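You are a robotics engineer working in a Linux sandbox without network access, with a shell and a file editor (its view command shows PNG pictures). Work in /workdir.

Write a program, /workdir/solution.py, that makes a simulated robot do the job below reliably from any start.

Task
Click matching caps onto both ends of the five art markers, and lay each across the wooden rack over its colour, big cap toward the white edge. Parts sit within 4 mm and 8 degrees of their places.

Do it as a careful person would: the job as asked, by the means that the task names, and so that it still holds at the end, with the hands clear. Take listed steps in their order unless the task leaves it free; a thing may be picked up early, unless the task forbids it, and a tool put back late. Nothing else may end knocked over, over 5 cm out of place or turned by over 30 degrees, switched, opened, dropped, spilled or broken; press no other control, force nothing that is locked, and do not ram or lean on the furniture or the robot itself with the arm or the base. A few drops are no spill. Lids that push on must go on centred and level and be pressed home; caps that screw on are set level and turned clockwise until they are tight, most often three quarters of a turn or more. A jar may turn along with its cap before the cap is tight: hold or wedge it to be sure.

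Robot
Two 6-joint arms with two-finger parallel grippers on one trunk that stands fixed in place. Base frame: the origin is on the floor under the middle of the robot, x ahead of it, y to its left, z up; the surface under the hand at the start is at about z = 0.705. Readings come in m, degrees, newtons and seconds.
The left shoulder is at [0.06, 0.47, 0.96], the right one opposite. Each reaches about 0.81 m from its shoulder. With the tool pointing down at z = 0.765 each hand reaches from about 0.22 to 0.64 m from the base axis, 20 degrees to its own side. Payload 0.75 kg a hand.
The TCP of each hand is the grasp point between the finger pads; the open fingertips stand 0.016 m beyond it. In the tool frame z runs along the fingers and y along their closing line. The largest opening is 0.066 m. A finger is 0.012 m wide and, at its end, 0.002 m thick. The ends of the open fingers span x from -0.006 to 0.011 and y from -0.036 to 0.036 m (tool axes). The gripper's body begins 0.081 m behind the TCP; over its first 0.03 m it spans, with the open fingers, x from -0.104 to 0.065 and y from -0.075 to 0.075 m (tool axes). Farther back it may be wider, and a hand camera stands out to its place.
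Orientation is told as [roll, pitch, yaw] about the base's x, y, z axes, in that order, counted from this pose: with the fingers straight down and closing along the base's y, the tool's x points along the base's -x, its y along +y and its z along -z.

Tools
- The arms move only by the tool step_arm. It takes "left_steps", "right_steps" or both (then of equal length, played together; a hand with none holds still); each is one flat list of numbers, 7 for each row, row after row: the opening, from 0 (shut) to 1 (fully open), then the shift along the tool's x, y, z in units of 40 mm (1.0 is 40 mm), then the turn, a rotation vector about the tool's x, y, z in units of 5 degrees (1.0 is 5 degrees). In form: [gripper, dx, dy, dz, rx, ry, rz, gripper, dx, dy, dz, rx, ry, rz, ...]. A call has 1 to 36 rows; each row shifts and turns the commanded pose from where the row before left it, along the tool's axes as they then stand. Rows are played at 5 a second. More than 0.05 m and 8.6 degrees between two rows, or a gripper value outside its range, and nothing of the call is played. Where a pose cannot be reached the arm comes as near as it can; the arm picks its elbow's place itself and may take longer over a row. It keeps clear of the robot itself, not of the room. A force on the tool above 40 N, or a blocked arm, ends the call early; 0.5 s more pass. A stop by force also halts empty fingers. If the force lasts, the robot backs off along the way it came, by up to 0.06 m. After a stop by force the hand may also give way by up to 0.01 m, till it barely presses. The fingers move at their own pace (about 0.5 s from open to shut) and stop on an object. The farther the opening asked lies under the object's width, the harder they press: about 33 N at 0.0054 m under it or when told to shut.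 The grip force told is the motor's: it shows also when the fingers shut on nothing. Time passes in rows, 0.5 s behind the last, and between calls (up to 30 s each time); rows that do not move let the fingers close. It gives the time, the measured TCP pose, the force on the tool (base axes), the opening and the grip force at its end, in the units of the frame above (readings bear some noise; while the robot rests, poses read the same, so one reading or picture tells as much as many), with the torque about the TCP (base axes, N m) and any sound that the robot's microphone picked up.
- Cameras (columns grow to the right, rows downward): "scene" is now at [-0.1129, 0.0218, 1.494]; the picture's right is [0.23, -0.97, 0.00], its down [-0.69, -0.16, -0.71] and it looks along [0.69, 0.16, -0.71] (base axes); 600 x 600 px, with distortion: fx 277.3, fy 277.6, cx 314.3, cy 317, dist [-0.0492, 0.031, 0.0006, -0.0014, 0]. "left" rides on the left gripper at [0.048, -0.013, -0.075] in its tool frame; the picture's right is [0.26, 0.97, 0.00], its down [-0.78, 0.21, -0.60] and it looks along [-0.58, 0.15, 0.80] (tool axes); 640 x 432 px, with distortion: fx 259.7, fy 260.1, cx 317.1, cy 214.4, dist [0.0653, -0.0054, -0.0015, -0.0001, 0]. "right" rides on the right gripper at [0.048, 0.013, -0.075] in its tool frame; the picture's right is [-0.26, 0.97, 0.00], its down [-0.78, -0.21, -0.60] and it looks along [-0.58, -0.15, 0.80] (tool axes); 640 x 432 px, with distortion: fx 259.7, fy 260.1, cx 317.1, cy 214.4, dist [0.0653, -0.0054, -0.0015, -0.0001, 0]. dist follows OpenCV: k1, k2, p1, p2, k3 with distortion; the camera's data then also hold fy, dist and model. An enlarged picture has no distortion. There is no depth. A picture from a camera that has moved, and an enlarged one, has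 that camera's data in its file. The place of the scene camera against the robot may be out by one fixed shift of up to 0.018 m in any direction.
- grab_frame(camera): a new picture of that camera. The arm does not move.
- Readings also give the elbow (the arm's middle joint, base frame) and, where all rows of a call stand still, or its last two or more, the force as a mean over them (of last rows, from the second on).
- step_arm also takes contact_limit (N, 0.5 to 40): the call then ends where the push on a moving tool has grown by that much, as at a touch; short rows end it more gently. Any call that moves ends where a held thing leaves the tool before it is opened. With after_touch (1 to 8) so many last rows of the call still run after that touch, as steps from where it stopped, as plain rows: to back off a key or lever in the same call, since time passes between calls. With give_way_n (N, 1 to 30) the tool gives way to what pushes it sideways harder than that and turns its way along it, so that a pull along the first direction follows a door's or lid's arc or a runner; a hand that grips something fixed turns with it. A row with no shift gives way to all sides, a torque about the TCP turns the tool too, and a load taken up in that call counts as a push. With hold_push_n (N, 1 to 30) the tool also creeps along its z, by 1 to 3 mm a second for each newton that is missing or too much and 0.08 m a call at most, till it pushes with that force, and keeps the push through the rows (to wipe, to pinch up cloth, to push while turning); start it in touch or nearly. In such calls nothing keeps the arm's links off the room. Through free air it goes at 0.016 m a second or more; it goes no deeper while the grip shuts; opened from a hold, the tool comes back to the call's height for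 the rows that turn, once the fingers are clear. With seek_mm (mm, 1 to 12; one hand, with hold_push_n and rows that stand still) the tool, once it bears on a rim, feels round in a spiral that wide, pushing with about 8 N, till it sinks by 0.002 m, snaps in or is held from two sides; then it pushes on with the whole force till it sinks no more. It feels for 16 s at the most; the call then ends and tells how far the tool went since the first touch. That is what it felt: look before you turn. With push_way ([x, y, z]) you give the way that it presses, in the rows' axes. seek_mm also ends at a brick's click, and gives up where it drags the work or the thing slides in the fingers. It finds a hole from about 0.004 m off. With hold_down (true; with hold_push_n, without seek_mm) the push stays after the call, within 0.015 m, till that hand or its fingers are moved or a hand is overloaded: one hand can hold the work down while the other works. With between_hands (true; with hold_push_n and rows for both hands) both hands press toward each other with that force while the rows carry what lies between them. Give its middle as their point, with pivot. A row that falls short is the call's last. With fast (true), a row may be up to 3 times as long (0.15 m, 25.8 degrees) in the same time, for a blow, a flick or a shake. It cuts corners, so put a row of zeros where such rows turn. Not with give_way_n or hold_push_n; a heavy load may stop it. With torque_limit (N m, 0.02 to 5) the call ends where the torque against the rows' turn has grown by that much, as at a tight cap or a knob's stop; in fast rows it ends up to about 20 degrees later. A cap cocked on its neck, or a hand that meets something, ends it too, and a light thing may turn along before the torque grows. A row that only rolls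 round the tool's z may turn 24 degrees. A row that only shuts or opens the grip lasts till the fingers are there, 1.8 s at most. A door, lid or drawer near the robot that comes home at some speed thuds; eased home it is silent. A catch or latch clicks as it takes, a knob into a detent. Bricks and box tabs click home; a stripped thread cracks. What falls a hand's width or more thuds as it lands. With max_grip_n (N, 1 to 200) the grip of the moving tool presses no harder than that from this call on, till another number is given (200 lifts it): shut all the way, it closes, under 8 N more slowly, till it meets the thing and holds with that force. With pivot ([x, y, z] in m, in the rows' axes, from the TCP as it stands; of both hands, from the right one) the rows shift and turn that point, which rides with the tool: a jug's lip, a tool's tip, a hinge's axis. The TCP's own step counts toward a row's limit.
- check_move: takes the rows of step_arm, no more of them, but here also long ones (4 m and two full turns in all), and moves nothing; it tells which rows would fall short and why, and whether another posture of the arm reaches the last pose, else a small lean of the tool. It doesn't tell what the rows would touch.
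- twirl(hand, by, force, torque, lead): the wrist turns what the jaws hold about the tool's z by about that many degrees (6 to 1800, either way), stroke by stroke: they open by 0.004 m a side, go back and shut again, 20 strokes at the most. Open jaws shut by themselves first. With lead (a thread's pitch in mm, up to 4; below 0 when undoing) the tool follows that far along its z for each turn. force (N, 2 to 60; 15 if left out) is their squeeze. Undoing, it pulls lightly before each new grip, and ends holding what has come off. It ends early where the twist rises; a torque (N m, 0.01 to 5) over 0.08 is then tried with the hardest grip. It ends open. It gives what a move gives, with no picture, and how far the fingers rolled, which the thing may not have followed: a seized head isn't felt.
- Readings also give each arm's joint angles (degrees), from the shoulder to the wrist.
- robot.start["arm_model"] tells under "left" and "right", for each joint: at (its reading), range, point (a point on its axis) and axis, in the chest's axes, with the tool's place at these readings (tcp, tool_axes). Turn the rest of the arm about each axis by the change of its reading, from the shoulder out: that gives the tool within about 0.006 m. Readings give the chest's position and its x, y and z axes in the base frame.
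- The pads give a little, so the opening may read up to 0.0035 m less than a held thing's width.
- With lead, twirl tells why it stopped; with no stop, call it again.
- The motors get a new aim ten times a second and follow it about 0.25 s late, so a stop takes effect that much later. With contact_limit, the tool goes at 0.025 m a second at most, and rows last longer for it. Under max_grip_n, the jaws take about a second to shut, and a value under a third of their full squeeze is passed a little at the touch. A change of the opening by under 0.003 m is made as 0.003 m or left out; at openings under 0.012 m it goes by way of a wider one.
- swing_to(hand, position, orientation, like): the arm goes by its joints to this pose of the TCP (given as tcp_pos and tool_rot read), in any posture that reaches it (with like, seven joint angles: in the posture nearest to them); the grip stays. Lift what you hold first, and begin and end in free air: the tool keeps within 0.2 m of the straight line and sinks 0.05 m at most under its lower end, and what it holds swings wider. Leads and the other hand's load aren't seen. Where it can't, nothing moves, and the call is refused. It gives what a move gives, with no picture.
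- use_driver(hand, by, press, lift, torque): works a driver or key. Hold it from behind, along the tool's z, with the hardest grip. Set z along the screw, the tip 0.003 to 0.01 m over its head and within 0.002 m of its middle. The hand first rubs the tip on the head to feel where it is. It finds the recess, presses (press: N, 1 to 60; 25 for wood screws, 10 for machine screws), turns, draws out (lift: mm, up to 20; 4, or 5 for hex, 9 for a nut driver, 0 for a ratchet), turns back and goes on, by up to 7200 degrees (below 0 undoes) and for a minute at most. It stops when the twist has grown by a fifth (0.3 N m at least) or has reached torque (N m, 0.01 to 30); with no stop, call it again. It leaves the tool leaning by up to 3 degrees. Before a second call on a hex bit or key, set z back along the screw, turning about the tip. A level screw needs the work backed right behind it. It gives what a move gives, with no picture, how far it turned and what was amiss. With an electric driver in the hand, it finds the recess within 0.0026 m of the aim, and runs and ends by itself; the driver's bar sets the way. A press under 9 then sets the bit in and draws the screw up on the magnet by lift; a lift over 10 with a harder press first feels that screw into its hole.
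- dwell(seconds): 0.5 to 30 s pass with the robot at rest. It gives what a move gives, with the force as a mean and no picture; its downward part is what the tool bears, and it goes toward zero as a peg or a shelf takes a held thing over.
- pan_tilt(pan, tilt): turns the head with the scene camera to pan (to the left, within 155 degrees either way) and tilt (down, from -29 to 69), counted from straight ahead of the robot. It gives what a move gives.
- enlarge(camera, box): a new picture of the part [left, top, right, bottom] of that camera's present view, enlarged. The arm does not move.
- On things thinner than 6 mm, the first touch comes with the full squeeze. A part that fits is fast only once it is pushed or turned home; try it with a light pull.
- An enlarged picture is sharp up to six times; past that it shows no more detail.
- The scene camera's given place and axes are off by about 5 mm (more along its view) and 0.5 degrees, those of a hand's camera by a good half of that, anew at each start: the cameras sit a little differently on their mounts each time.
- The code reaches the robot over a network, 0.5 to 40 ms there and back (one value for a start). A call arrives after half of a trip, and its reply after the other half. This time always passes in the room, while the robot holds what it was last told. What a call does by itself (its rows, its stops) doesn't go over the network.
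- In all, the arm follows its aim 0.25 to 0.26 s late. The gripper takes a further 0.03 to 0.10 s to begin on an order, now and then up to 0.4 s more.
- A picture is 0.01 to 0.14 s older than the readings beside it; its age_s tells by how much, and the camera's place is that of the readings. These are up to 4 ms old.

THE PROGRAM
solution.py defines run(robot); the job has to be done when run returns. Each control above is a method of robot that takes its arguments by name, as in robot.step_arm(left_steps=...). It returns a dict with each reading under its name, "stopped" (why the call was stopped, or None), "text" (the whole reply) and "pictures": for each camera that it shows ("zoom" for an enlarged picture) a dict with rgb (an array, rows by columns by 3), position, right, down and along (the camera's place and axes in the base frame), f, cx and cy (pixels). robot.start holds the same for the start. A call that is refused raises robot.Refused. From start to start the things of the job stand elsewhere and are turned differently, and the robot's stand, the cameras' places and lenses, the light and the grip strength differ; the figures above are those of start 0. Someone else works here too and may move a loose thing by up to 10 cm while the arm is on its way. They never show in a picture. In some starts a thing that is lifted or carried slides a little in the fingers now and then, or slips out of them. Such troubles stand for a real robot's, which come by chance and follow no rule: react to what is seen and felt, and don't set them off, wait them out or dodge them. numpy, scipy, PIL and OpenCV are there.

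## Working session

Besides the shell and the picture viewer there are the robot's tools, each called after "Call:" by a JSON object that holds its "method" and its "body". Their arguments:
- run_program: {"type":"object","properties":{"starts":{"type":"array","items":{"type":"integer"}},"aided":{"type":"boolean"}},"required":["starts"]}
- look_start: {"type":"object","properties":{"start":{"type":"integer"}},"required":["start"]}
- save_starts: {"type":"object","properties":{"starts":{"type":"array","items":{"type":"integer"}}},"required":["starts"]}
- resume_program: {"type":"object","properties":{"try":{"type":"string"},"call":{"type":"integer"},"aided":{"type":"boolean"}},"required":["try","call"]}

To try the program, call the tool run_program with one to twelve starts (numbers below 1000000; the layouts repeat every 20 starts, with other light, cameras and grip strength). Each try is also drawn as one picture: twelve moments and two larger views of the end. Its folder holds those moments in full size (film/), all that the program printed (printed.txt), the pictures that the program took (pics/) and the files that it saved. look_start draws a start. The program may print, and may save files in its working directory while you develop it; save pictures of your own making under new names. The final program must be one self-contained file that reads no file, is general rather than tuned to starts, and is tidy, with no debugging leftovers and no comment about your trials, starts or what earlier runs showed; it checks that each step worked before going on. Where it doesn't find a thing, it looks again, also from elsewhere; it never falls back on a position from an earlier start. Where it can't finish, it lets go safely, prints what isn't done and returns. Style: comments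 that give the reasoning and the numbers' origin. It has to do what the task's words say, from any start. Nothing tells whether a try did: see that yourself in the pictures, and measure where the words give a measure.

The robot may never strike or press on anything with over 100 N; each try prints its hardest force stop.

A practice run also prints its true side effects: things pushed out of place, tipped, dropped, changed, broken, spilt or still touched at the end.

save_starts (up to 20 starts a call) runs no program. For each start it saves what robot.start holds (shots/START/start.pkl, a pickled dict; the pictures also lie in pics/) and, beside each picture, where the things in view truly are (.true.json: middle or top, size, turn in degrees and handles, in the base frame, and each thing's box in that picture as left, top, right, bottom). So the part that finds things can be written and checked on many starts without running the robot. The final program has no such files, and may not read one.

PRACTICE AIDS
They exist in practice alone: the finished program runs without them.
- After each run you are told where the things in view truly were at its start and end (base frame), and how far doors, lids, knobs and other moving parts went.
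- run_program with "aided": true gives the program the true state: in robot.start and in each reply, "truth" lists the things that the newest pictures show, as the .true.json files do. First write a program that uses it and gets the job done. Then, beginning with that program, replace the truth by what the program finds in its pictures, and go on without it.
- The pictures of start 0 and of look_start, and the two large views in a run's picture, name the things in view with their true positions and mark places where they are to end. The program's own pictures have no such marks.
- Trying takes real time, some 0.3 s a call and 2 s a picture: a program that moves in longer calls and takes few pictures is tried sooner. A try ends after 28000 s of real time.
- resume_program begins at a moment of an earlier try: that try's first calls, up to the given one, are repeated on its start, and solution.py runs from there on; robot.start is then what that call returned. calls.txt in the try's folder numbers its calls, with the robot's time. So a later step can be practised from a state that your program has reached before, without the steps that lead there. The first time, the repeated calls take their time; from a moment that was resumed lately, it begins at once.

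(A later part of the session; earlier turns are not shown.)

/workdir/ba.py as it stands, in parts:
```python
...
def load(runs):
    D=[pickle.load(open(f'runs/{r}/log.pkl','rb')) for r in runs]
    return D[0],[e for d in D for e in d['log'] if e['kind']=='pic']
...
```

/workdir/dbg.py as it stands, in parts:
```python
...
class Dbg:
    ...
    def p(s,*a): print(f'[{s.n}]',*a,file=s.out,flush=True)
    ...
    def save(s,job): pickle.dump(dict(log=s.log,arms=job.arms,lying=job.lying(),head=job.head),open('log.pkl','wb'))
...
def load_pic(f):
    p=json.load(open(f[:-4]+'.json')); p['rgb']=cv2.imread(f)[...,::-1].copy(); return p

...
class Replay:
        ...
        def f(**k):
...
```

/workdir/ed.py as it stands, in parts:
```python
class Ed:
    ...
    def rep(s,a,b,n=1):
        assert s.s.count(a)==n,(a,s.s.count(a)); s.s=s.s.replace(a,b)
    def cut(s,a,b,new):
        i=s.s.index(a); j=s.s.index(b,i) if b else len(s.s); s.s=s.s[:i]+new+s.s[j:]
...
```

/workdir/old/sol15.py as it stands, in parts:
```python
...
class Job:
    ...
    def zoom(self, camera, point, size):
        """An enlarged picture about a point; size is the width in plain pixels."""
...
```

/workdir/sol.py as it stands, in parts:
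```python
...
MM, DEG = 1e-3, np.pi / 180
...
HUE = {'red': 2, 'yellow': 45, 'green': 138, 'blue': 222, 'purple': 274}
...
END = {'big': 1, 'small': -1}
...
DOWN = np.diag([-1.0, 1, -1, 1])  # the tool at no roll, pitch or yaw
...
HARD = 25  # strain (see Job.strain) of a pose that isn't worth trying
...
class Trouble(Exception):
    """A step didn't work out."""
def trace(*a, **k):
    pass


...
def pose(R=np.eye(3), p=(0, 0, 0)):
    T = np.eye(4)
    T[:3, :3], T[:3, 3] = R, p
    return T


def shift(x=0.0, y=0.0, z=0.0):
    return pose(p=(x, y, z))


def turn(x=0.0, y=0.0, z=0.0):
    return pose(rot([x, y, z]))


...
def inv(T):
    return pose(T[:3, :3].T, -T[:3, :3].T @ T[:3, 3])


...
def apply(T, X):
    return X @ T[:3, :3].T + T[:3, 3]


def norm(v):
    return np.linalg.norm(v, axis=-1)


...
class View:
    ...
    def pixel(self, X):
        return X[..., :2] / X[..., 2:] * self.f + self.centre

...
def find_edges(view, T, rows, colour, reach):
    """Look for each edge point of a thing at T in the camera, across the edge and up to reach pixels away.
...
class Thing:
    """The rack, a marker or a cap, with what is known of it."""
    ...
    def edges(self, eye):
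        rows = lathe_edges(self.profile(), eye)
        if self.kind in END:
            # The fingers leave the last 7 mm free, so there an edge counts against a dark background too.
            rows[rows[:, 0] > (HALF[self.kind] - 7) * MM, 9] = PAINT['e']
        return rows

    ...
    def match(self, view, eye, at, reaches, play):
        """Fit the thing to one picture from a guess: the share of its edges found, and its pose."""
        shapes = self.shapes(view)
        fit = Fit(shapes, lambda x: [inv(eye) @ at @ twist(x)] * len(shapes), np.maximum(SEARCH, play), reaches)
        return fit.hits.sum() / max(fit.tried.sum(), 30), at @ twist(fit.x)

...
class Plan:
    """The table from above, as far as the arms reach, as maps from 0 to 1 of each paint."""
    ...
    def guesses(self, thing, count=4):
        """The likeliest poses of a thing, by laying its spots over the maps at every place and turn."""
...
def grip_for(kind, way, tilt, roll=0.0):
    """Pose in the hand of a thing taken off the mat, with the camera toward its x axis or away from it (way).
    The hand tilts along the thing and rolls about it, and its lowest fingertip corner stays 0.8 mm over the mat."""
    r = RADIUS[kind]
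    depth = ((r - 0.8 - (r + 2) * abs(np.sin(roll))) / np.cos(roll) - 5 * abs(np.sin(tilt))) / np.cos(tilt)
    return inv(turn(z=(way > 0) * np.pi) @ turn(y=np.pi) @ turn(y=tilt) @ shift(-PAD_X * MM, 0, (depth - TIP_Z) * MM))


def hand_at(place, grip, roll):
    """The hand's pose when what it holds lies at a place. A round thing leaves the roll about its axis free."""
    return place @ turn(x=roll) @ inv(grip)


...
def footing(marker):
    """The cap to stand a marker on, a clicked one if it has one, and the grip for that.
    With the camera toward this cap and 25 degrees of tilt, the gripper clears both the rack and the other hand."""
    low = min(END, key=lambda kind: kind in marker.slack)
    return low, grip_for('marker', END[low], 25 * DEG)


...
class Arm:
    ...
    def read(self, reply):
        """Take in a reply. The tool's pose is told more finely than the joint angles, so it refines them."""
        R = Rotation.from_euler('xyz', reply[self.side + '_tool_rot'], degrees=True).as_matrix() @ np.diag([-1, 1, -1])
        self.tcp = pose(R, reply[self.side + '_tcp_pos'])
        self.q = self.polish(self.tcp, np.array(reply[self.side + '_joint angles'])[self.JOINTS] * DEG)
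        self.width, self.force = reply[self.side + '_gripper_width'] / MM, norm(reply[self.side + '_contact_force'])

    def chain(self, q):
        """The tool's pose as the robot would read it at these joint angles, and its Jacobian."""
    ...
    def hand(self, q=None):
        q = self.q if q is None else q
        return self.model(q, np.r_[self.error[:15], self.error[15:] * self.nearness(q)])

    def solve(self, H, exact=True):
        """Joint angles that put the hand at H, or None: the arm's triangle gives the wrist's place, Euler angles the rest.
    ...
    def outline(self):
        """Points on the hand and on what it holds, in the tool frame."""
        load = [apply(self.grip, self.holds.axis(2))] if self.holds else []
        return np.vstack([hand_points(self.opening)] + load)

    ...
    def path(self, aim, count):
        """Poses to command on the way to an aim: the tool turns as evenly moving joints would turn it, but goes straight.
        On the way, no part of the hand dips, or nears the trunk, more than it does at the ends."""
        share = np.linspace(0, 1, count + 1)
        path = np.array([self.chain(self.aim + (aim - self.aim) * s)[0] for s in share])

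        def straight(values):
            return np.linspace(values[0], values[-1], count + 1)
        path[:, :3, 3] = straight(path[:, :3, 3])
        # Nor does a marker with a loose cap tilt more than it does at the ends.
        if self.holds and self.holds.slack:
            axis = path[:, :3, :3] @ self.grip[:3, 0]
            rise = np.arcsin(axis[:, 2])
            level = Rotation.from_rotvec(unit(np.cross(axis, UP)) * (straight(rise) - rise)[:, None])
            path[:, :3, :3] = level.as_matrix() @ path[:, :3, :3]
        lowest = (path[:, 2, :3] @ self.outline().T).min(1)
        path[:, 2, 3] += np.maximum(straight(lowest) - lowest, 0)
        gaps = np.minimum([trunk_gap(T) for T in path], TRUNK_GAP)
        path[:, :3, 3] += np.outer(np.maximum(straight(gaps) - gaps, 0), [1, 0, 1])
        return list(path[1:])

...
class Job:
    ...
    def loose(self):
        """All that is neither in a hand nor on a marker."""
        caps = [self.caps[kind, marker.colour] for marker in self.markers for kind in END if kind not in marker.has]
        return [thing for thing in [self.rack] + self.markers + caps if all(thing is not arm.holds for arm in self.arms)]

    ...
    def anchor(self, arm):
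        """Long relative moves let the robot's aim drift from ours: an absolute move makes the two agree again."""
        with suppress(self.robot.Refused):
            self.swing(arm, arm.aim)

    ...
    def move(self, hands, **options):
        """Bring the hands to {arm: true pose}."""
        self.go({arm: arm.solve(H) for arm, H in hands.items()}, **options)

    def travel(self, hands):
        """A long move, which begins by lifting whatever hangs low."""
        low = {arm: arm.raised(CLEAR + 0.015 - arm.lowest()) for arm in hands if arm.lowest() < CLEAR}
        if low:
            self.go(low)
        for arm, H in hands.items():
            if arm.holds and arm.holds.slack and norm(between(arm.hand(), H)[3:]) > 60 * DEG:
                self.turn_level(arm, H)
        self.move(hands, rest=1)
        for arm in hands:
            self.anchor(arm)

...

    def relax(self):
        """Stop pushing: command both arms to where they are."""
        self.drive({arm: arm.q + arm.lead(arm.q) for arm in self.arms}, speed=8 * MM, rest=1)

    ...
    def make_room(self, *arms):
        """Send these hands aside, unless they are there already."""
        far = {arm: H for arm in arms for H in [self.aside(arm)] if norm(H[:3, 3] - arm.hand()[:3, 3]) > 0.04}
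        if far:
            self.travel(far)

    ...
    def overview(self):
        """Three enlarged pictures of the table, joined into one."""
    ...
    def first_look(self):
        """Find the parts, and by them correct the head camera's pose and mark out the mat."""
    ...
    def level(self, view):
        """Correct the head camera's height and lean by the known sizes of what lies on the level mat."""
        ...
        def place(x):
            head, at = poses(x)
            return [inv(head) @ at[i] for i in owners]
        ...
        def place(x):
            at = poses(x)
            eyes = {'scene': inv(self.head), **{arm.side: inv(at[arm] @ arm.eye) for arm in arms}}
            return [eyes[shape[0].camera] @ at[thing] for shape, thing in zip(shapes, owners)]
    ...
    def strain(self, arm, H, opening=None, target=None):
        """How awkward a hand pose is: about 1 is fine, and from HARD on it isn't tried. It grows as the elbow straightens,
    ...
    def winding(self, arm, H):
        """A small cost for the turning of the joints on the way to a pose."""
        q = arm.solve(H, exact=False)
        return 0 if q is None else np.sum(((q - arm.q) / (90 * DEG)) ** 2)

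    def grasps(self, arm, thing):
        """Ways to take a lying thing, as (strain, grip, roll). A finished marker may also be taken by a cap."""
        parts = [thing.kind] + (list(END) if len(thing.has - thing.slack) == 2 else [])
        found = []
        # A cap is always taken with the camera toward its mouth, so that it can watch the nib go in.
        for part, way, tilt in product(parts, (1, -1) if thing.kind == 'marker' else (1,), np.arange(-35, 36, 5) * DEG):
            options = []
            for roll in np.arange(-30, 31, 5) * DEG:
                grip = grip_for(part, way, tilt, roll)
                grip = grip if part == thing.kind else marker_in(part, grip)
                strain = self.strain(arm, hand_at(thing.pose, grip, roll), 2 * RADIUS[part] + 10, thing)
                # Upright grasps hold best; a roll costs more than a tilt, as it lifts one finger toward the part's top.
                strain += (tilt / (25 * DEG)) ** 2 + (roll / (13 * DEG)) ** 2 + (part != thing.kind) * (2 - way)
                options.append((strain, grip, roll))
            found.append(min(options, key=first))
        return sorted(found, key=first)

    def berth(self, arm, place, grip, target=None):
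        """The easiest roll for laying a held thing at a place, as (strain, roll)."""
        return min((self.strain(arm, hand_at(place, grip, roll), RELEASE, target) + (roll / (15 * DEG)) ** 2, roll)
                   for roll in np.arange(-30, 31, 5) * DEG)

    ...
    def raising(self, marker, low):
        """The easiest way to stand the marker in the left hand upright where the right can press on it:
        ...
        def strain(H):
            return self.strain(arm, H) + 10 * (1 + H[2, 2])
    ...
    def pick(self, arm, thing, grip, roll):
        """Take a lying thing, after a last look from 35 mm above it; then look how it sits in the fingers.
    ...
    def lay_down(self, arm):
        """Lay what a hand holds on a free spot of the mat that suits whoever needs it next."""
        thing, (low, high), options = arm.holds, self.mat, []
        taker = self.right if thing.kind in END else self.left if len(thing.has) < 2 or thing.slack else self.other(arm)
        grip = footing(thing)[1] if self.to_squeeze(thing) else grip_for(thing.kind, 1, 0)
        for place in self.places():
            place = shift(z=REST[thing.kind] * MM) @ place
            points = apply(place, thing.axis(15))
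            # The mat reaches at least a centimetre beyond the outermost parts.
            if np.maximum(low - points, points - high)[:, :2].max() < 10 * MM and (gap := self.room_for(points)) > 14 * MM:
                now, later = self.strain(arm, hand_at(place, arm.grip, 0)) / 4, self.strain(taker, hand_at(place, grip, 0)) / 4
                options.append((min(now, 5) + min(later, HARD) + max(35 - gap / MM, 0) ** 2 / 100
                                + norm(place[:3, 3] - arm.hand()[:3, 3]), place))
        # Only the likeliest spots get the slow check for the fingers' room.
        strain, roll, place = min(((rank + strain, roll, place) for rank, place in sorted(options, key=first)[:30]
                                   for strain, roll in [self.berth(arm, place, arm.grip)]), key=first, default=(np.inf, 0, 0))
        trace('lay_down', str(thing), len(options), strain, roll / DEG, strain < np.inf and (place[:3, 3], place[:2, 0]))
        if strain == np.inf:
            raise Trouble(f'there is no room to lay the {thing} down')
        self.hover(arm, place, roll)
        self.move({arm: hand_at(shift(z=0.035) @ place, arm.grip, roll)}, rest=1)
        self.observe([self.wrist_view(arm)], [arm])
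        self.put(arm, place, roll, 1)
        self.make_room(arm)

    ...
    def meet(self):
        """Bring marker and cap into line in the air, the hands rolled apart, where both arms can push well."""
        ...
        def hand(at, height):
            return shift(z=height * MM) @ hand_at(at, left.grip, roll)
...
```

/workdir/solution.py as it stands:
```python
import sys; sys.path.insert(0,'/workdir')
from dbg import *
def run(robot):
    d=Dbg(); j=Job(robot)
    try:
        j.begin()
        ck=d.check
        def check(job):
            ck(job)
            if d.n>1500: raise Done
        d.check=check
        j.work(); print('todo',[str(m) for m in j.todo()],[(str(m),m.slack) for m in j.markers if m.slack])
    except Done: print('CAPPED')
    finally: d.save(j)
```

```bash
cd /workdir && cat ed.py; cat stub_slack.py; cat build.py; python3 - <<'E'
from dbg import *
j=pickle.load(open('runs/047_start608/ck461.pkl','rb'))
print(j.left.range/DEG)
import timeit
H=shift(0.38,0.2,0.9)@DOWN
print(timeit.timeit(lambda:j.left.solve(H,exact=False),number=200)/200, timeit.timeit(lambda:j.left.solve(H),number=200)/200, timeit.timeit(lambda:j.strain(j.left,H),number=200)/200)
E
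```

```text
class Ed:
    def __init__(s,f='sol.py'): s.f=f; s.s=open(f).read()
    def rep(s,a,b,n=1):
        assert s.s.count(a)==n,(a,s.s.count(a)); s.s=s.s.replace(a,b)
    def cut(s,a,b,new):
        i=s.s.index(a); j=s.s.index(b,i) if b else len(s.s); s.s=s.s[:i]+new+s.s[j:]
    def save(s): open(s.f,'w').write(s.s)
import sys; sys.path.insert(0,'/workdir')
from dbg import *
def run(robot):
    d=Dbg(); j=Job(robot); full=sol.FORCES; press=Job.press
    soft={'red':('big','small'),'yellow':('big',),'green':('small',),'blue':('big','small'),'purple':('big',)}
    def weak(self):
        cap=self.right.holds
        sol.FORCES=np.array([3,6,9,12.]) if cap.kind in soft[cap.colour] else full
        try: return press(self)
        finally: sol.FORCES=full
    Job.press=weak
    try:
        j.begin()
        ck=d.check
        def check(job):
            ck(job)
            if d.n>1700: raise Done
        d.check=check
        j.work(); print('todo',[str(m) for m in j.todo()],[(str(m),m.slack) for m in j.markers if m.slack])
    except Done: print('CAPPED')
    finally: d.save(j)
"""Writes solution.py: sol.py without its trace lines."""
import re,sys
s=open('sol.py').read()
s=s.replace("def trace(*a, **k):\n    pass\n\n\n","")
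s=''.join(l for l in s.splitlines(True) if not l.strip().startswith('trace(') and not l.rstrip().endswith('# dev'))
assert 'trace(' not in s.replace('np.trace(','')
compile(s,'solution.py','exec')
open(sys.argv[1] if len(sys.argv)>1 else 'solution.py','w').write(s)
[[-175.  175.]
 [-104.   70.]
 [   2.  178.]
 [-175.  175.]
 [-105.  126.]
 [-175.  175.]]
0.0006448971150166471 0.0031263961650074635 0.0005997369649958273
```

```bash
cd /workdir && cp sol.py old/sol_e21.py && cat > e22.py <<'E'
import shutil; shutil.copy('old/sol_e21.py','sol.py')
from ed import Ed
e=Ed()
e.cut("        # Nor does a marker with a loose cap tilt more","        lowest = (path[:, 2, :3]","")
e.cut("        for arm, H in hands.items():\n            if arm.holds and arm.holds.slack and norm","    def relax(self):",'''        careful = {arm: H for arm, H in hands.items() if arm.holds and arm.holds.slack}
        if others := {arm: H for arm, H in hands.items() if arm not in careful}:
            self.move(others, rest=1)
        for arm, H in careful.items():
            for step in self.level_way(arm, H):
                self.move({arm: step}, rest=1)
        for arm in hands:
            self.anchor(arm)

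''')
e.rep('''    def grasps(self, arm, thing):
''','''    def level_way(self, arm, H):
        """Steps that bring a marker to H and tilt it no more than it does at the ends, as a loose cap would slide off.
        It may turn either way round, and by way of a higher place, where the wrist is bent enough to keep it level."""
        def course(hand):
            at = hand @ arm.grip
            return np.r_[at[:3, 3], Rotation.from_matrix(at[:3, :3]).as_euler('ZYX')]

        def leg(a, b):
            """Hand poses from a to b. Over 80 mm or 20 degrees, evenly moving joints keep close enough to the course."""
            count = int(max(norm((b - a)[:3]) / 0.08, norm((b - a)[3:]) / (20 * DEG))) + 1
            return [shift(*x[:3]) @ turn(z=x[3]) @ turn(y=x[4]) @ turn(x=x[5]) @ inv(arm.grip) for x in np.linspace(a, b, count + 1)[1:]]

        def cost(way):
            strain = max(self.strain(arm, step) for step in way)
            if strain == np.inf:
                return strain
            # A great jump is a joint that has run out of range and would come round from its other end.
            jump = np.abs(np.diff([arm.q] + [arm.solve(step, exact=False) for step in way], axis=0)).max()
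            return np.inf if jump > 60 * DEG else strain + len(way) / 2
        start, end, ways = course(arm.hand()), course(H), []
        for yaw in (end[3] - start[3]) % (2 * np.pi) - np.array([0, 2 * np.pi]):
            end[3] = start[3] + yaw
            ways.append(leg(start, end))
            for share, y, roll in product((0.2, 0.5, 0.8), (0.2, 0.35), (-30, 0, 30)):
                high = np.r_[0.38, y * arm.outward, 0.94, (start + share * (end - start))[3:5], roll * DEG]
                ways.append(leg(start, high) + leg(high, end))
        strain, way = min(((cost(way), way) for way in ways), key=first)
        trace('level_way', round(strain, 1), len(way))
        return way if strain < np.inf else [H]

    def grasps(self, arm, thing):
''')
e.rep('''                now, later = self.strain(arm, hand_at(place, arm.grip, 0)) / 4, self.strain(taker, hand_at(place, grip, 0)) / 4
                options.append((min(now, 5) + min(later, HARD) + max(35 - gap / MM, 0) ** 2 / 100
                                + norm(place[:3, 3] - arm.hand()[:3, 3]), place))
''','''                H = hand_at(place, arm.grip, 0)
                now, later = self.strain(arm, H) / 4, self.strain(taker, hand_at(place, grip, 0)) / 4
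                options.append((min(now, 5) + min(later, HARD) + max(35 - gap / MM, 0) ** 2 / 100
                                + norm(place[:3, 3] - arm.hand()[:3, 3]) + self.winding(arm, H) / 4, place))
''')
e.save()
E
python3 e22.py && cat > lw.py <<'E'
# kinematic test of the loose-cap travels: worst extra tilt, lowest point
import sys,copy
from dbg import *
from multiprocessing import Pool
def case(a):
    run,way,tilt,k1,both=a
    ck=sorted(glob.glob(f'runs/{run}/ck*.pkl'),key=lambda f:int(f.split('ck')[-1][:-4]))[1]
    j=pickle.load(open(ck,'rb')); L,R=j.arms; L.force=R.force=0; out=[]; info=[]
    sol.trace=lambda k,*a: info.append(a) if k=='level_way' else None
    rec=[]
    def go(goals,**o):
        for arm,q in goals.items():
            if q is None: raise Trouble('out of reach')
            if arm.holds and arm.holds.slack:
                for s in np.linspace(0,1,7):
                    H=arm.hand(arm.q+(q-arm.q)*s); rec.append((np.arcsin((H@arm.grip)[2,0])/DEG,apply(H,arm.outline())[:,2].min()))
            arm.q=q.copy(); arm.aim=q.copy(); arm.tcp=arm.chain(q)[0]
    j.go=go; j.anchor=lambda arm:None; j.watch=lambda **k:True; j.advance=lambda *a:True; j.settle=lambda arm,H,*a,**k:j.move({arm:H})
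    j.observe=lambda *a,**k:None; j.wrist_view=lambda a:None; j.jaws=lambda arm,o:setattr(arm,'opening',o); j.sight=lambda arm,t:t.pose; j.close_up=lambda p:None
    m=[m for m in j.markers if not m.has][0]; k2,=set(END)-{k1}
    def step(name,f,lim=0):
        rec.clear(); info.clear()
        try: f()
        except Trouble as t: out.append((name,'T',str(t))); return
        r=np.array(rec) if rec else np.zeros((1,2))+[0,1]
        out.append((name,round(float(np.abs(r[:,0]).max()),1),round(float(r[:,1].min()),3),[tuple(map(float,i)) for i in info]))
    L.holds,L.grip,L.opening=m,grip_for('marker',way,tilt*DEG),0
    def cap(k): R.holds,R.grip,R.opening=j.caps[k,m.colour],grip_for(k,1,0),0
    cap(k1)
    try: j.meet()
    except Trouble: return a,[('meet0','T','')]
    m.has={k1}; m.slack={k1}; R.holds=None
    step('aside',lambda:j.make_room(L,R)); cap(k2); step('meet',j.meet); m.has=set(END); R.holds=None
    m.slack=set(END) if both else {k2}
    step('lay',lambda:j.lay_down(L))
    if L.holds: return a,out
    low,grip=footing(m); st,roll=j.berth(L,m.pose,grip,m)
    if st>HARD: out.append(('regrip','T',st)); return a,out
    j.pick(L,m,grip,roll); stages,roll,stance=j.raising(m,low)
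    step('raise',lambda:j.travel({L:shift(z=0.06)@hand_at(stages[0],L.grip,roll)}))
    step('lay2',lambda:j.lay_down(L))
    return a,out
if __name__=='__main__':
    A=[(r,w,t,k,b) for r,b in (('047_start608',0),('044_start515',1),('043_start516',0),('044_start409',1)) for w in(1,-1) for t in(-35,-20,0,20,30,35) for k in END]
    with Pool(8) as p: res=p.map(case,A)
    pickle.dump(res,open('tmp/lw.pkl','wb'))
    for name in('meet0','aside','meet','lay','regrip','raise','lay2'):
        rows=[(a,o) for a,out in res for o in out if o[0]==name]; ok=[(a,o) for a,o in rows if o[1]!='T']
        print(name,len(rows),'trouble',[(a[0][-3:],*a[1:],o[2]) for a,o in rows if o[1]=='T'])
        if ok:
            print('  tilt',np.percentile([o[1] for a,o in ok],[50,90,100]),'low',np.percentile([o[2]*1000 for a,o in ok],[0,10,50]),'steps',np.percentile([max([i[1] for i in o[3]],default=0) for a,o in ok],[50,90,100]),'cost',np.percentile([min(max([i[0] for i in o[3]],default=0),999) for a,o in ok],[50,90,100]))
            print('  noway',[(a[0][-3:],*a[1:],o[1]) for a,o in ok if any(i[0]==np.inf for i in o[3])])
E
nproc; time OMP_NUM_THREADS=1 python3 lw.py
```

```text
2
Still running in the background as job /tmp/bash_jobs.1000/cacb67e25f77 (pid 5985).
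```

```bash
cd /workdir; J=/tmp/bash_jobs.1000/cacb67e25f77; cat $J/rc 2>/dev/null; cat $J/stdout $J/stderr; ps aux | grep lw.py | head -3
```

```text
1
2
multiprocessing.pool.RemoteTraceback: 
"""
Traceback (most recent call last):
  File "/workdir/lw.py", line 39, in case
    j.pick(L,m,grip,roll); stages,roll,stance=j.raising(m,low)
                                              ~~~~~~~~~^^^^^^^
  File "/workdir/sol.py", line 1335, in raising
    raise Trouble(f'there is no room to stand the {marker} up')
sol.Trouble: there is no room to stand the red marker up
"""

The above exception was the direct cause of the following exception:

Traceback (most recent call last):
  File "/workdir/lw.py", line 45, in <module>
    with Pool(8) as p: res=p.map(case,A)
                           ~~~~~^^^^^^^^
sol.Trouble: there is no room to stand the red marker up

real	15m26.977s
user	27m8.161s
sys	0m1.593s
agent     6026  0.0  0.0   4320  2612 ?        S    00:07   0:00 grep lw.py
```

```bash
cd /workdir && cat > rr.py <<'E'
# room for standing a marker up, in every layout with all else still lying
import sys,time
from dbg import *
from multiprocessing import Pool
def case(a):
    run,low,both=a
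    ck=sorted(glob.glob(f'runs/{run}/ck*.pkl'),key=lambda f:int(f.split('ck')[-1][:-4]))
    j=pickle.load(open(ck[0],'rb')); k=pickle.load(open(ck[1],'rb')); j.arms=j.left,j.right=k.arms; L,R=j.arms; info=[]
    sol.trace=lambda k,*a: info.append(a) if k=='raising' else None
    m=max(j.markers,key=j.urgency); m.has=set(END); m.slack=set(END) if both else set(END)-{low}
    low,grip=footing(m); L.holds,L.grip,L.opening=m,grip,0; t=time.time()
    try: j.raising(m,low)
    except Trouble: pass
    return run[-3:],low,both,info[0][0],float(info[0][1]),round(time.time()-t)
if __name__=='__main__':
    runs={}
    for f in sorted(glob.glob('runs/0[34]*/log.pkl')):
        r=f.split('/')[1]
        if r>='036' and len(glob.glob(f'runs/{r}/ck*'))>2 and min(int(g.split('ck')[-1][:-4]) for g in glob.glob(f'runs/{r}/ck*'))<20: runs[int(r.split('start')[1])%20]=r
    print(sorted(runs),flush=True)
    with Pool(2) as p:
        for r in p.imap(case,[(runs[k],'big',b) for k in sorted(runs) for b in(0,1)]): print(*r,flush=True)
E
time OMP_NUM_THREADS=1 timeout 550 python3 rr.py
```

```text
[0, 1, 2, 3, 4, 5, 6, 8, 9, 10, 11, 12, 13, 14, 15, 16, 17, 18, 19]
600 big 0 573 1.0 10
600 big 1 355 2.1 7
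401 big 0 466 1.0 9
401 big 1 330 2.9 10
202 big 0 595 1.0 13
202 big 1 361 2.2 8
203 big 0 360 1.3 10
203 big 1 157 5.9 6
204 big 0 374 1.0 7
204 big 1 195 2.6 5
405 big 0 601 1.0 10
405 big 1 367 2.1 9
306 big 0 802 1.0 13
306 big 1 526 2.3 12
608 big 0 646 1.0 11
608 big 1 415 2.2 7
409 big 0 945 1.0 13
409 big 1 722 2.4 10
510 big 0 198 2.3 6
510 big 1 97 inf 4
511 big 0 846 1.0 11
511 big 1 572 2.1 14
512 big 0 879 1.0 15
512 big 1 650 2.3 13
513 big 0 231 1.9 10
513 big 1 126 4.0 4
514 big 0 691 1.0 12
514 big 1 473 2.1 10
515 big 0 110 3.0 6
515 big 1 34 inf 4
516 big 0 506 1.0 10
516 big 1 371 6.8 10
517 big 0 476 1.0 8
517 big 1 314 3.2 8
218 big 0 539 1.0 9
218 big 1 308 2.0 6
219 big 0 752 1.0 9
219 big 1 538 2.2 9
real	2m55.927s
user	4m30.475s
sys	0m0.444s
```

```bash
cd /workdir && python3 - <<'E'
s=open('e22.py').read()
s=s.replace("e.save()",'''e.rep("""        self.snaps, marker.squeezed = 0, marker.squeezed + 1
        stages, roll, stance = self.raising(marker, low)
""","""        stages, roll, stance = self.raising(marker, low)
        self.snaps, marker.squeezed = 0, marker.squeezed + 1
""")
e.save()''')
open('e22.py','w').write(s)
s=open('lw.py').read()
s=s.replace("""    j.pick(L,m,grip,roll); stages,roll,stance=j.raising(m,low)
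""","""    if k1=='big' and way>0 or k1=='small' and way<0 or abs(tilt)!=35: return a,out
    j.pick(L,m,grip,roll)
    try: stages,roll,stance=j.raising(m,low)
    except Trouble: return a,out
""").replace("Pool(8)","Pool(2)").replace("(-35,-20,0,20,30,35)","(-35,0,20,35)").replace(",('044_start409',1))",")").replace("('044_start515',1),('043_start516',0)","('044_start515',0),('043_start516',1)")
open('lw.py','w').write(s)
E
python3 e22.py; time OMP_NUM_THREADS=1 python3 lw.py
```

```text
meet0 0 trouble []
aside 48 trouble []
  tilt [0.2 0.3 0.4] low [781.  781.  787.5] steps [3. 3. 4.] cost [1.5 1.8 7. ]
  noway []
meet 48 trouble []
  tilt [ 1.05 86.5  87.2 ] low [683.  702.4 786.5] steps [10.5 11.  12. ] cost [  5.5 999.  999. ]
  noway [('608', 1, -35, 'big', 0, 86.7), ('608', 1, -35, 'small', 0, 83.4), ('608', -1, -35, 'big', 0, 83.4), ('608', -1, -35, 'small', 0, 86.7), ('515', 1, -35, 'big', 0, 86.5), ('515', 1, -35, 'small', 0, 83.9), ('515', -1, -35, 'big', 0, 83.9), ('515', -1, -35, 'small', 0, 86.5), ('516', 1, -35, 'big', 1, 87.2), ('516', 1, -35, 'small', 1, 68.2), ('516', -1, -35, 'big', 1, 68.2), ('516', -1, -35, 'small', 1, 87.2)]
lay 48 trouble []
  tilt [ 0.6  37.28 53.  ] low [681.  703.7 716. ] steps [ 6. 11. 14.] cost [  3.1 999.  999. ]
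  noway [('608', 1, -35, 'big', 0, 37.7), ('608', -1, -35, 'small', 0, 37.1), ('515', 1, -35, 'big', 0, 48.5), ('515', -1, -35, 'small', 0, 50.2), ('516', 1, -35, 'big', 1, 50.0), ('516', -1, -35, 'small', 1, 53.0)]
regrip 0 trouble []
raise 12 trouble []
  tilt [50. 50. 50.] low [776. 777. 778.] steps [ 5.  10.5 11. ] cost [2.5  5.25 5.5 ]
  noway []
lay2 12 trouble []
  tilt [50. 50. 50.] low [716. 716. 716.] steps [3.  5.9 6. ] cost [1.5  2.95 3.  ]
  noway []
real	2m38.978s
user	4m10.986s
sys	0m0.207s
```

```bash
cd /workdir && cat > lw2.py <<'E'
from dbg import *
j=pickle.load(open('runs/047_start608/ck166.pkl','rb')); L,R=j.arms
def go(goals,**o):
    for arm,q in goals.items(): arm.q=q.copy(); arm.aim=q.copy(); arm.tcp=arm.chain(q)[0]
j.go=go; j.anchor=lambda arm:None; j.watch=lambda **k:True; j.advance=lambda *a:True; j.settle=lambda arm,H,*a,**k:j.move({arm:H})
m=j.markers[0]
for tilt in(-35,-25,-15,0,35):
  for k in END:
    L.holds,L.grip,L.opening=m,grip_for('marker',1,tilt*DEG),0; R.holds,R.grip,R.opening=j.caps[k,m.colour],grip_for(k,1,0),0
    j.meet(); print(tilt,k,'meet',L.q/DEG,round(j.strain(L,L.hand()),1),(L.hand()@L.grip)[:3,[0,3]].T.ravel(),end=' '); j.make_room(L); print('aside',L.q/DEG)
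E
python3 lw2.py; grep -h "plan .* marker" runs/0[34]*/out.txt | awk '{print $5,$8}' | sort | uniq -c | sort -k2,2 -k3,3n | tr '\n' ';'
```

```text
-35 big meet [ 41.64  45.16  90.34  64.5   69.18 167.65] 1.2 [ 1.    0.   -0.    0.28  0.04  0.8 ] aside [ 16.75  36.67 106.59  50.03  78.66 151.87]
-35 small meet [  64.26   35.96  111.08 -145.55   27.53 -137.49] 0.0 [-1.   -0.    0.    0.34  0.    0.8 ] aside [  57.02   21.13  146.65 -132.99   48.71 -126.55]
-25 big meet [ 43.15  39.33  99.88  70.39  57.2  162.69] 0.1 [ 1.    0.   -0.    0.28  0.04  0.8 ] aside [ 16.15  32.45 114.74  56.19  68.09 146.62]
-25 small meet [ 54.19  34.2  111.1  147.4   20.98 -86.84] 0.0 [-0.98  0.17  0.    0.35  0.01  0.8 ] aside [  30.26   19.68  147.76  152.64   42.06 -102.36]
-15 big meet [ 42.73  37.07 102.55  74.9   47.96 159.28] 0.0 [ 1.    0.   -0.    0.31  0.04  0.8 ] aside [ 16.22  28.42 122.75  65.08  58.25 139.41]
-15 small meet [ 54.27  34.63 107.59 131.7   16.87 -64.98] 0.0 [-1.    0.    0.    0.34  0.    0.8 ] aside [ 22.01  20.91 141.23 116.97  40.21 -80.92]
0 big meet [ 48.46  37.57 100.38  86.28  30.83 155.08] 0.0 [ 1.    0.   -0.    0.34 -0.    0.8 ] aside [ 16.28  27.66 123.07  67.12  54.86 128.68]
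0 small meet [ 48.13  37.87  99.46  84.56  30.53 -23.34] 0.0 [-1.    0.    0.    0.34  0.    0.8 ] aside [ 16.21  27.88 122.17  66.7   54.56 -50.61]
35 big meet [ 53.88  34.8  114.84 155.75  28.87  78.72] 0.0 [ 0.94 -0.34 -0.    0.35  0.02  0.8 ] aside [ 20.99  21.77 144.98 126.06  49.21  77.06]
35 small meet [42.73 53.27 72.82 61.62 72.23 -2.9 ] 0.0 [-1.    0.    0.    0.31  0.    0.8 ] aside [ 20.02  40.78  97.    40.96  87.2  -29.45]
      3 left -35;      4 left -30;      8 left -25;      8 left -20;     12 left -15;     13 left -10;     18 left -5;     82 left 0;     12 left 5;     12 left 10;     17 left 15;      6 left 20;     12 left 25;      8 left 30;      3 right -10;      1 right -5;      1 right 10;      1 right 15;      1 right 20;
```

```bash
cd /workdir && python3 - <<'E'
s=open('e22.py').read()
i=s.index("    def level_way(self, arm, H):"); k=s.index("    def grasps(self, arm, thing):",i)
s=s[:i]+'''    def level_way(self, arm, H):
        """Steps that bring a marker to H and tilt it no more than it does at the ends, as a loose cap would slide off.
        They are the shortest chain through a cloud of such postures, in the free air on the arm's own side."""
        rises = sorted(np.arcsin((end @ arm.grip)[2, 0]) for end in (arm.hand(), H))
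        ranges = [(0.3, 0.45), (0.16, 0.35), (0.82, 0.96), (-np.pi, np.pi), rises, (-70 * DEG, 70 * DEG)]
        cloud = [hand_at(shift(x, y * arm.outward, z) @ turn(z=yaw) @ turn(y=-rise), arm.grip, roll)
                 for x, y, z, yaw, rise, roll in np.random.default_rng(0).uniform(*np.transpose(ranges), (2000, 6))]
        outline = arm.outline()
        steps = [T for T in cloud if apply(T, outline)[:, 2].min() > CLEAR + 0.02 and self.strain(arm, T) < 1]
        q = [arm.solve(T, exact=False) for T in [H] + steps] + [arm.q]
        if q[0] is None:
            raise Trouble('out of reach')
        # Between two postures up to 45 degrees apart, evenly moving joints tilt it by under 5 degrees more.
        # Longer hops are so dear that they are only taken where there is no other way.
        hops = cdist(q, q) / (45 * DEG)
        nearer = dijkstra(1 + hops ** 2 + 1000 * np.maximum(hops - 1, 0), indices=0, return_predecessors=True)[1]
        way, i = [], nearer[-1]
        while i:
            way.append(steps[i - 1])
            i = nearer[i]
        trace('level_way', round(max(norm(np.diff([arm.q] + [arm.solve(T, exact=False) for T in way + [H]], axis=0))) / DEG), len(way) + 1)
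        return way + [H]

'''+s[k:]
s=s.replace("e.save()",'''e.rep("from scipy.spatial.transform","from scipy.sparse.csgraph import dijkstra\\nfrom scipy.spatial.distance import cdist\\nfrom scipy.spatial.transform")
e.save()''')
open('e22.py','w').write(s)
s=open('lw.py').read()
s=s.replace("i[0]==np.inf for","i[0]>47 for").replace("(a[0][-3:],*a[1:],o[1]) for","(a[0][-3:],*a[1:],o[1],o[3]) for")
open('lw.py','w').write(s)
E
python3 e22.py; time OMP_NUM_THREADS=1 timeout 570 python3 lw.py
```

```text
meet0 0 trouble []
aside 48 trouble []
  tilt [0.7  1.06 1.6 ] low [781.  781.  787.5] steps [2. 2. 3.] cost [42.5 47.  61. ]
  noway [('608', -1, 20, 'small', 0, 1.0, [(60.0, 2.0)]), ('515', -1, 20, 'small', 0, 1.0, [(61.0, 2.0)]), ('516', 1, 0, 'big', 1, 0.6, [(48.0, 2.0)])]
meet 48 trouble []
  tilt [3.1  4.66 6.  ] low [781.  781.  787.5] steps [ 8. 18. 18.] cost [44. 45. 45.]
  noway []
lay 48 trouble []
  tilt [2.1  2.93 3.4 ] low [716. 716. 716.] steps [4.  6.3 8. ] cost [44. 47. 61.]
  noway [('608', -1, 20, 'big', 0, 1.9, [(60.0, 6.0)]), ('515', -1, 20, 'big', 0, 1.9, [(61.0, 6.0)]), ('516', 1, 0, 'small', 1, 2.4, [(48.0, 4.0)])]
regrip 0 trouble []
raise 12 trouble []
  tilt [50. 50. 50.] low [776.  776.1 778.5] steps [2.5 4.8 5. ] cost [43.5 45.  45. ]
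  noway []
lay2 12 trouble []
  tilt [50. 50. 50.] low [716. 716. 716.] steps [2. 3. 3.] cost [44. 45. 45.]
  noway []
real	4m59.748s
user	7m48.630s
sys	0m7.737s
```

```bash
cd /workdir && ls shots | head -50 | tr '\n' ' '; ls shots/0 shots/0/pics; cat runs/046_start608/pics/004_zoom.json | head -c 600; cat > fb.py <<'E'
# first look on the stored pictures of all runs: margin of the true match over the best false one
import sys,time,re
from dbg import *
from multiprocessing import Pool
import importlib
def truth(lay):
    f=[f for f in glob.glob('shots/*/pics/*scene*.true.json')+glob.glob('shots/*/*scene*.true.json') if int(f.split('/')[1])%20==lay]
    out={}
    for g in f:
        d=json.load(open(g)); d=d if isinstance(d,list) else next(v for v in d.values() if isinstance(v,list))
        out.update({t['name']:t for t in d})
    return out
def tiles(run):
    F=sorted(glob.glob(f'runs/{run}/pics/*zoom.png'),key=lambda f:int(f.split('/')[-1].split('_')[0]))[:3]
    return [load_pic(f) for f in F]
def case(run):
    j=object.__new__(Job); j.arms=[]; j.rack=Thing('rack',None); j.markers=[Thing('marker',c) for c in HUE]; j.caps={(k,c):Thing(k,c) for k in END for c in HUE}
    T=tiles(run); j.picture=lambda *a:T.append(T.pop(0)) or T[-1]; j.call=lambda *a,**k:None; rec={}
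    sol.trace=lambda k,*a: rec.setdefault(str(a[1]),[]).append(a[2]) if k=='locate' else None
    j.first_look(); j.make_room=lambda *a:None; mat=j.mat
    tr=truth(int(run.split('start')[1])%20); off={}
    for t in j.markers+list(j.caps.values()):
        n=f'{t.colour} art marker' if t.kind=='marker' else f'{t.kind} {t.colour} art marker cap'
        if n in tr and t.seen: off[str(t)]=t.pose[:2,3]-tr[n]['centre'][:2]
    med=np.median([v for k,v in off.items() if 'cap' in k],0)
    bad=[k for k,v in off.items() if norm(v-med)>0.03]+[str(t)+' unseen' for t in j.loose() if not t.seen]
    return run,bad,{k:sorted(v[0],reverse=True) for k,v in rec.items()}
if __name__=='__main__':
    runs={}
    for d in sorted(glob.glob('runs/0*')):
        r=d.split('/')[1]
        if r>='030' and os.path.exists(d+'/calls.txt') and [l.split()[3] for l in open(d+'/calls.txt')][:6]==['swing_to']*2+['pan_tilt']+['enlarge']*3 and len(glob.glob(d+'/pics/00[4-9]_zoom.png'))>2: runs[r if r in('046_start608',) else r.split('_')[1]]=r
    with Pool(2) as p: res=p.map(case,list(runs.values()))
    pickle.dump(res,open(f'tmp/fb{sys.argv[1]}.pkl','wb'))
    print(len(res),'bad',[(r,b) for r,b,_ in res if b])
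    for kind in('big','small','marker','rack'):
        rows=[(v[0],v[1] if len(v)>1 else 0,r,k) for r,b,sc in res for k,v in sc.items() if kind in k]
        a=np.array([x[:2] for x in rows]); print(kind,'best',np.percentile(a[:,0],[0,1,5,50]),'second',np.percentile(a[:,1],[50,95,99,100]),'margin',np.percentile(a[:,0]-a[:,1],[0,1,5,50]))
E
time OMP_NUM_THREADS=1 timeout 570 python3 fb.py a
```

```text
0 1 10 11 12 13 14 15 16 17 18 19 2 3 4 400 401 402 403 404 405 406 407 408 409 5 6 7 8 9 shots/0:
pics
start.pkl

shots/0/pics:
000_left.json
000_left.png
000_left.true.json
000_right.json
000_right.png
000_right.true.json
000_scene.json
000_scene.png
000_scene.true.json
{"position": [-0.1199, 0.0001, 1.481], "right": [0.0006, -1.0, 0.0], "down": [-0.7989, -0.0005, -0.6014], "along": [0.6014, 0.0004, -0.7989], "f": 1227.4, "cx": 846.5, "cy": 250.6, "age_s": 0.025}33 bad [('046_start608', ['big red cap'])]
big best [0.67 0.68 0.69 0.92] second [0.39 0.51 0.72 0.77] margin [0.   0.18 0.28 0.53]
small best [0.63 0.68 0.77 0.97] second [0.26 0.52 0.78 1.  ] margin [0.   0.17 0.39 0.71]
marker best [0.57 0.59 0.61 0.82] second [0.6  0.64 0.65 0.67] margin [0.13 0.14 0.17 0.23]
rack best [0.58 0.61 0.71 0.82] second [0.   0.77 0.85 0.87] margin [0.   0.   0.   0.81]
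real	0m54.948s
user	1m31.451s
sys	0m1.529s
```

```bash
cd /workdir && cat > fb2.py <<'E'
from fb import *
res=pickle.load(open('tmp/fba.pkl','rb'))
rows=sorted((v[0]-(v[1] if len(v)>1 else 0),r,k,np.round(v,2)) for r,b,sc in res for k,v in sc.items() if 'cap' in k)
for r in rows[:12]: print(r)
run='046_start608'
j=object.__new__(Job); T=tiles(run); j.picture=lambda *a:T.append(T.pop(0)) or T[-1]
v=j.overview(); plan=Plan(v,v.pose); t=Thing('big','red'); ims=[]
for at in plan.guesses(t):
    sh,at=t.match(v,v.pose,at,(10,5,3),t.play); M=inv(v.pose)@at; rows=t.edges(inv(M)[:3,3]); f=find_edges(v,M,rows,'red',3)
    c=v.pixel(M[:3,3]).round().astype(int); print(round(sh,2),at[:3,3],c)
    im=cv2.resize(cv2.getRectSubPix(v.raw[...,::-1].copy(),(91,91),tuple(map(float,c))),None,fx=5,fy=5,interpolation=cv2.INTER_CUBIC); im=np.clip(im*1.5,0,255).astype(np.uint8)
    for p in v.pixel(apply(M,rows[:,:3])): cv2.circle(im,tuple(((p-c+45.5)*5).astype(int)),2,(255,255,0),-1)
    for p in f[1]: cv2.circle(im,tuple(((p-c+45.5)*5).astype(int)),2,(0,255,255),-1)
    ims.append(im)
cv2.imwrite('m.png',np.hstack(ims))
E
python3 fb2.py
```

```text
(np.float64(0.0), '045_start617', 'small red cap', array([1.  , 1.  , 0.44, 0.18]))
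(np.float64(0.004341085271317824), '046_start608', 'big red cap', array([0.7 , 0.69, 0.41, 0.25]))
(np.float64(0.08123249299719892), '045_start615', 'small red cap', array([0.9 , 0.82, 0.16]))
(np.float64(0.10222222222222233), '047_start608', 'big red cap', array([0.68, 0.58, 0.41, 0.29]))
(np.float64(0.21708683473389345), '046_start602', 'small red cap', array([0.95, 0.74, 0.44, 0.27]))
(np.float64(0.22666666666666668), '044_start409', 'big purple cap', array([1.  , 0.77, 0.37]))
(np.float64(0.22666666666666668), '046_start609', 'big purple cap', array([1.  , 0.77, 0.29]))
(np.float64(0.23412698412698407), '046_start605', 'small red cap', array([0.98, 0.75, 0.43, 0.24]))
(np.float64(0.2666666666666666), '044_start515', 'big green cap', array([0.67, 0.4 , 0.15]))
(np.float64(0.2666666666666666), '045_start612', 'big red cap', array([0.96, 0.69, 0.43, 0.33]))
(np.float64(0.26666666666666666), '047_start608', 'big blue cap', array([0.69, 0.43, 0.  ]))
(np.float64(0.27999999999999997), '046_start608', 'big blue cap', array([0.71, 0.43, 0.19]))
0.69 [ 0.42 -0.13  0.72] [1020  289]
0.25 [0.67 0.01 0.72] [841  45]
0.41 [ 0.36 -0.24  0.72] [1183  358]
0.7 [ 0.72 -0.45  0.72] [1355    8]
```

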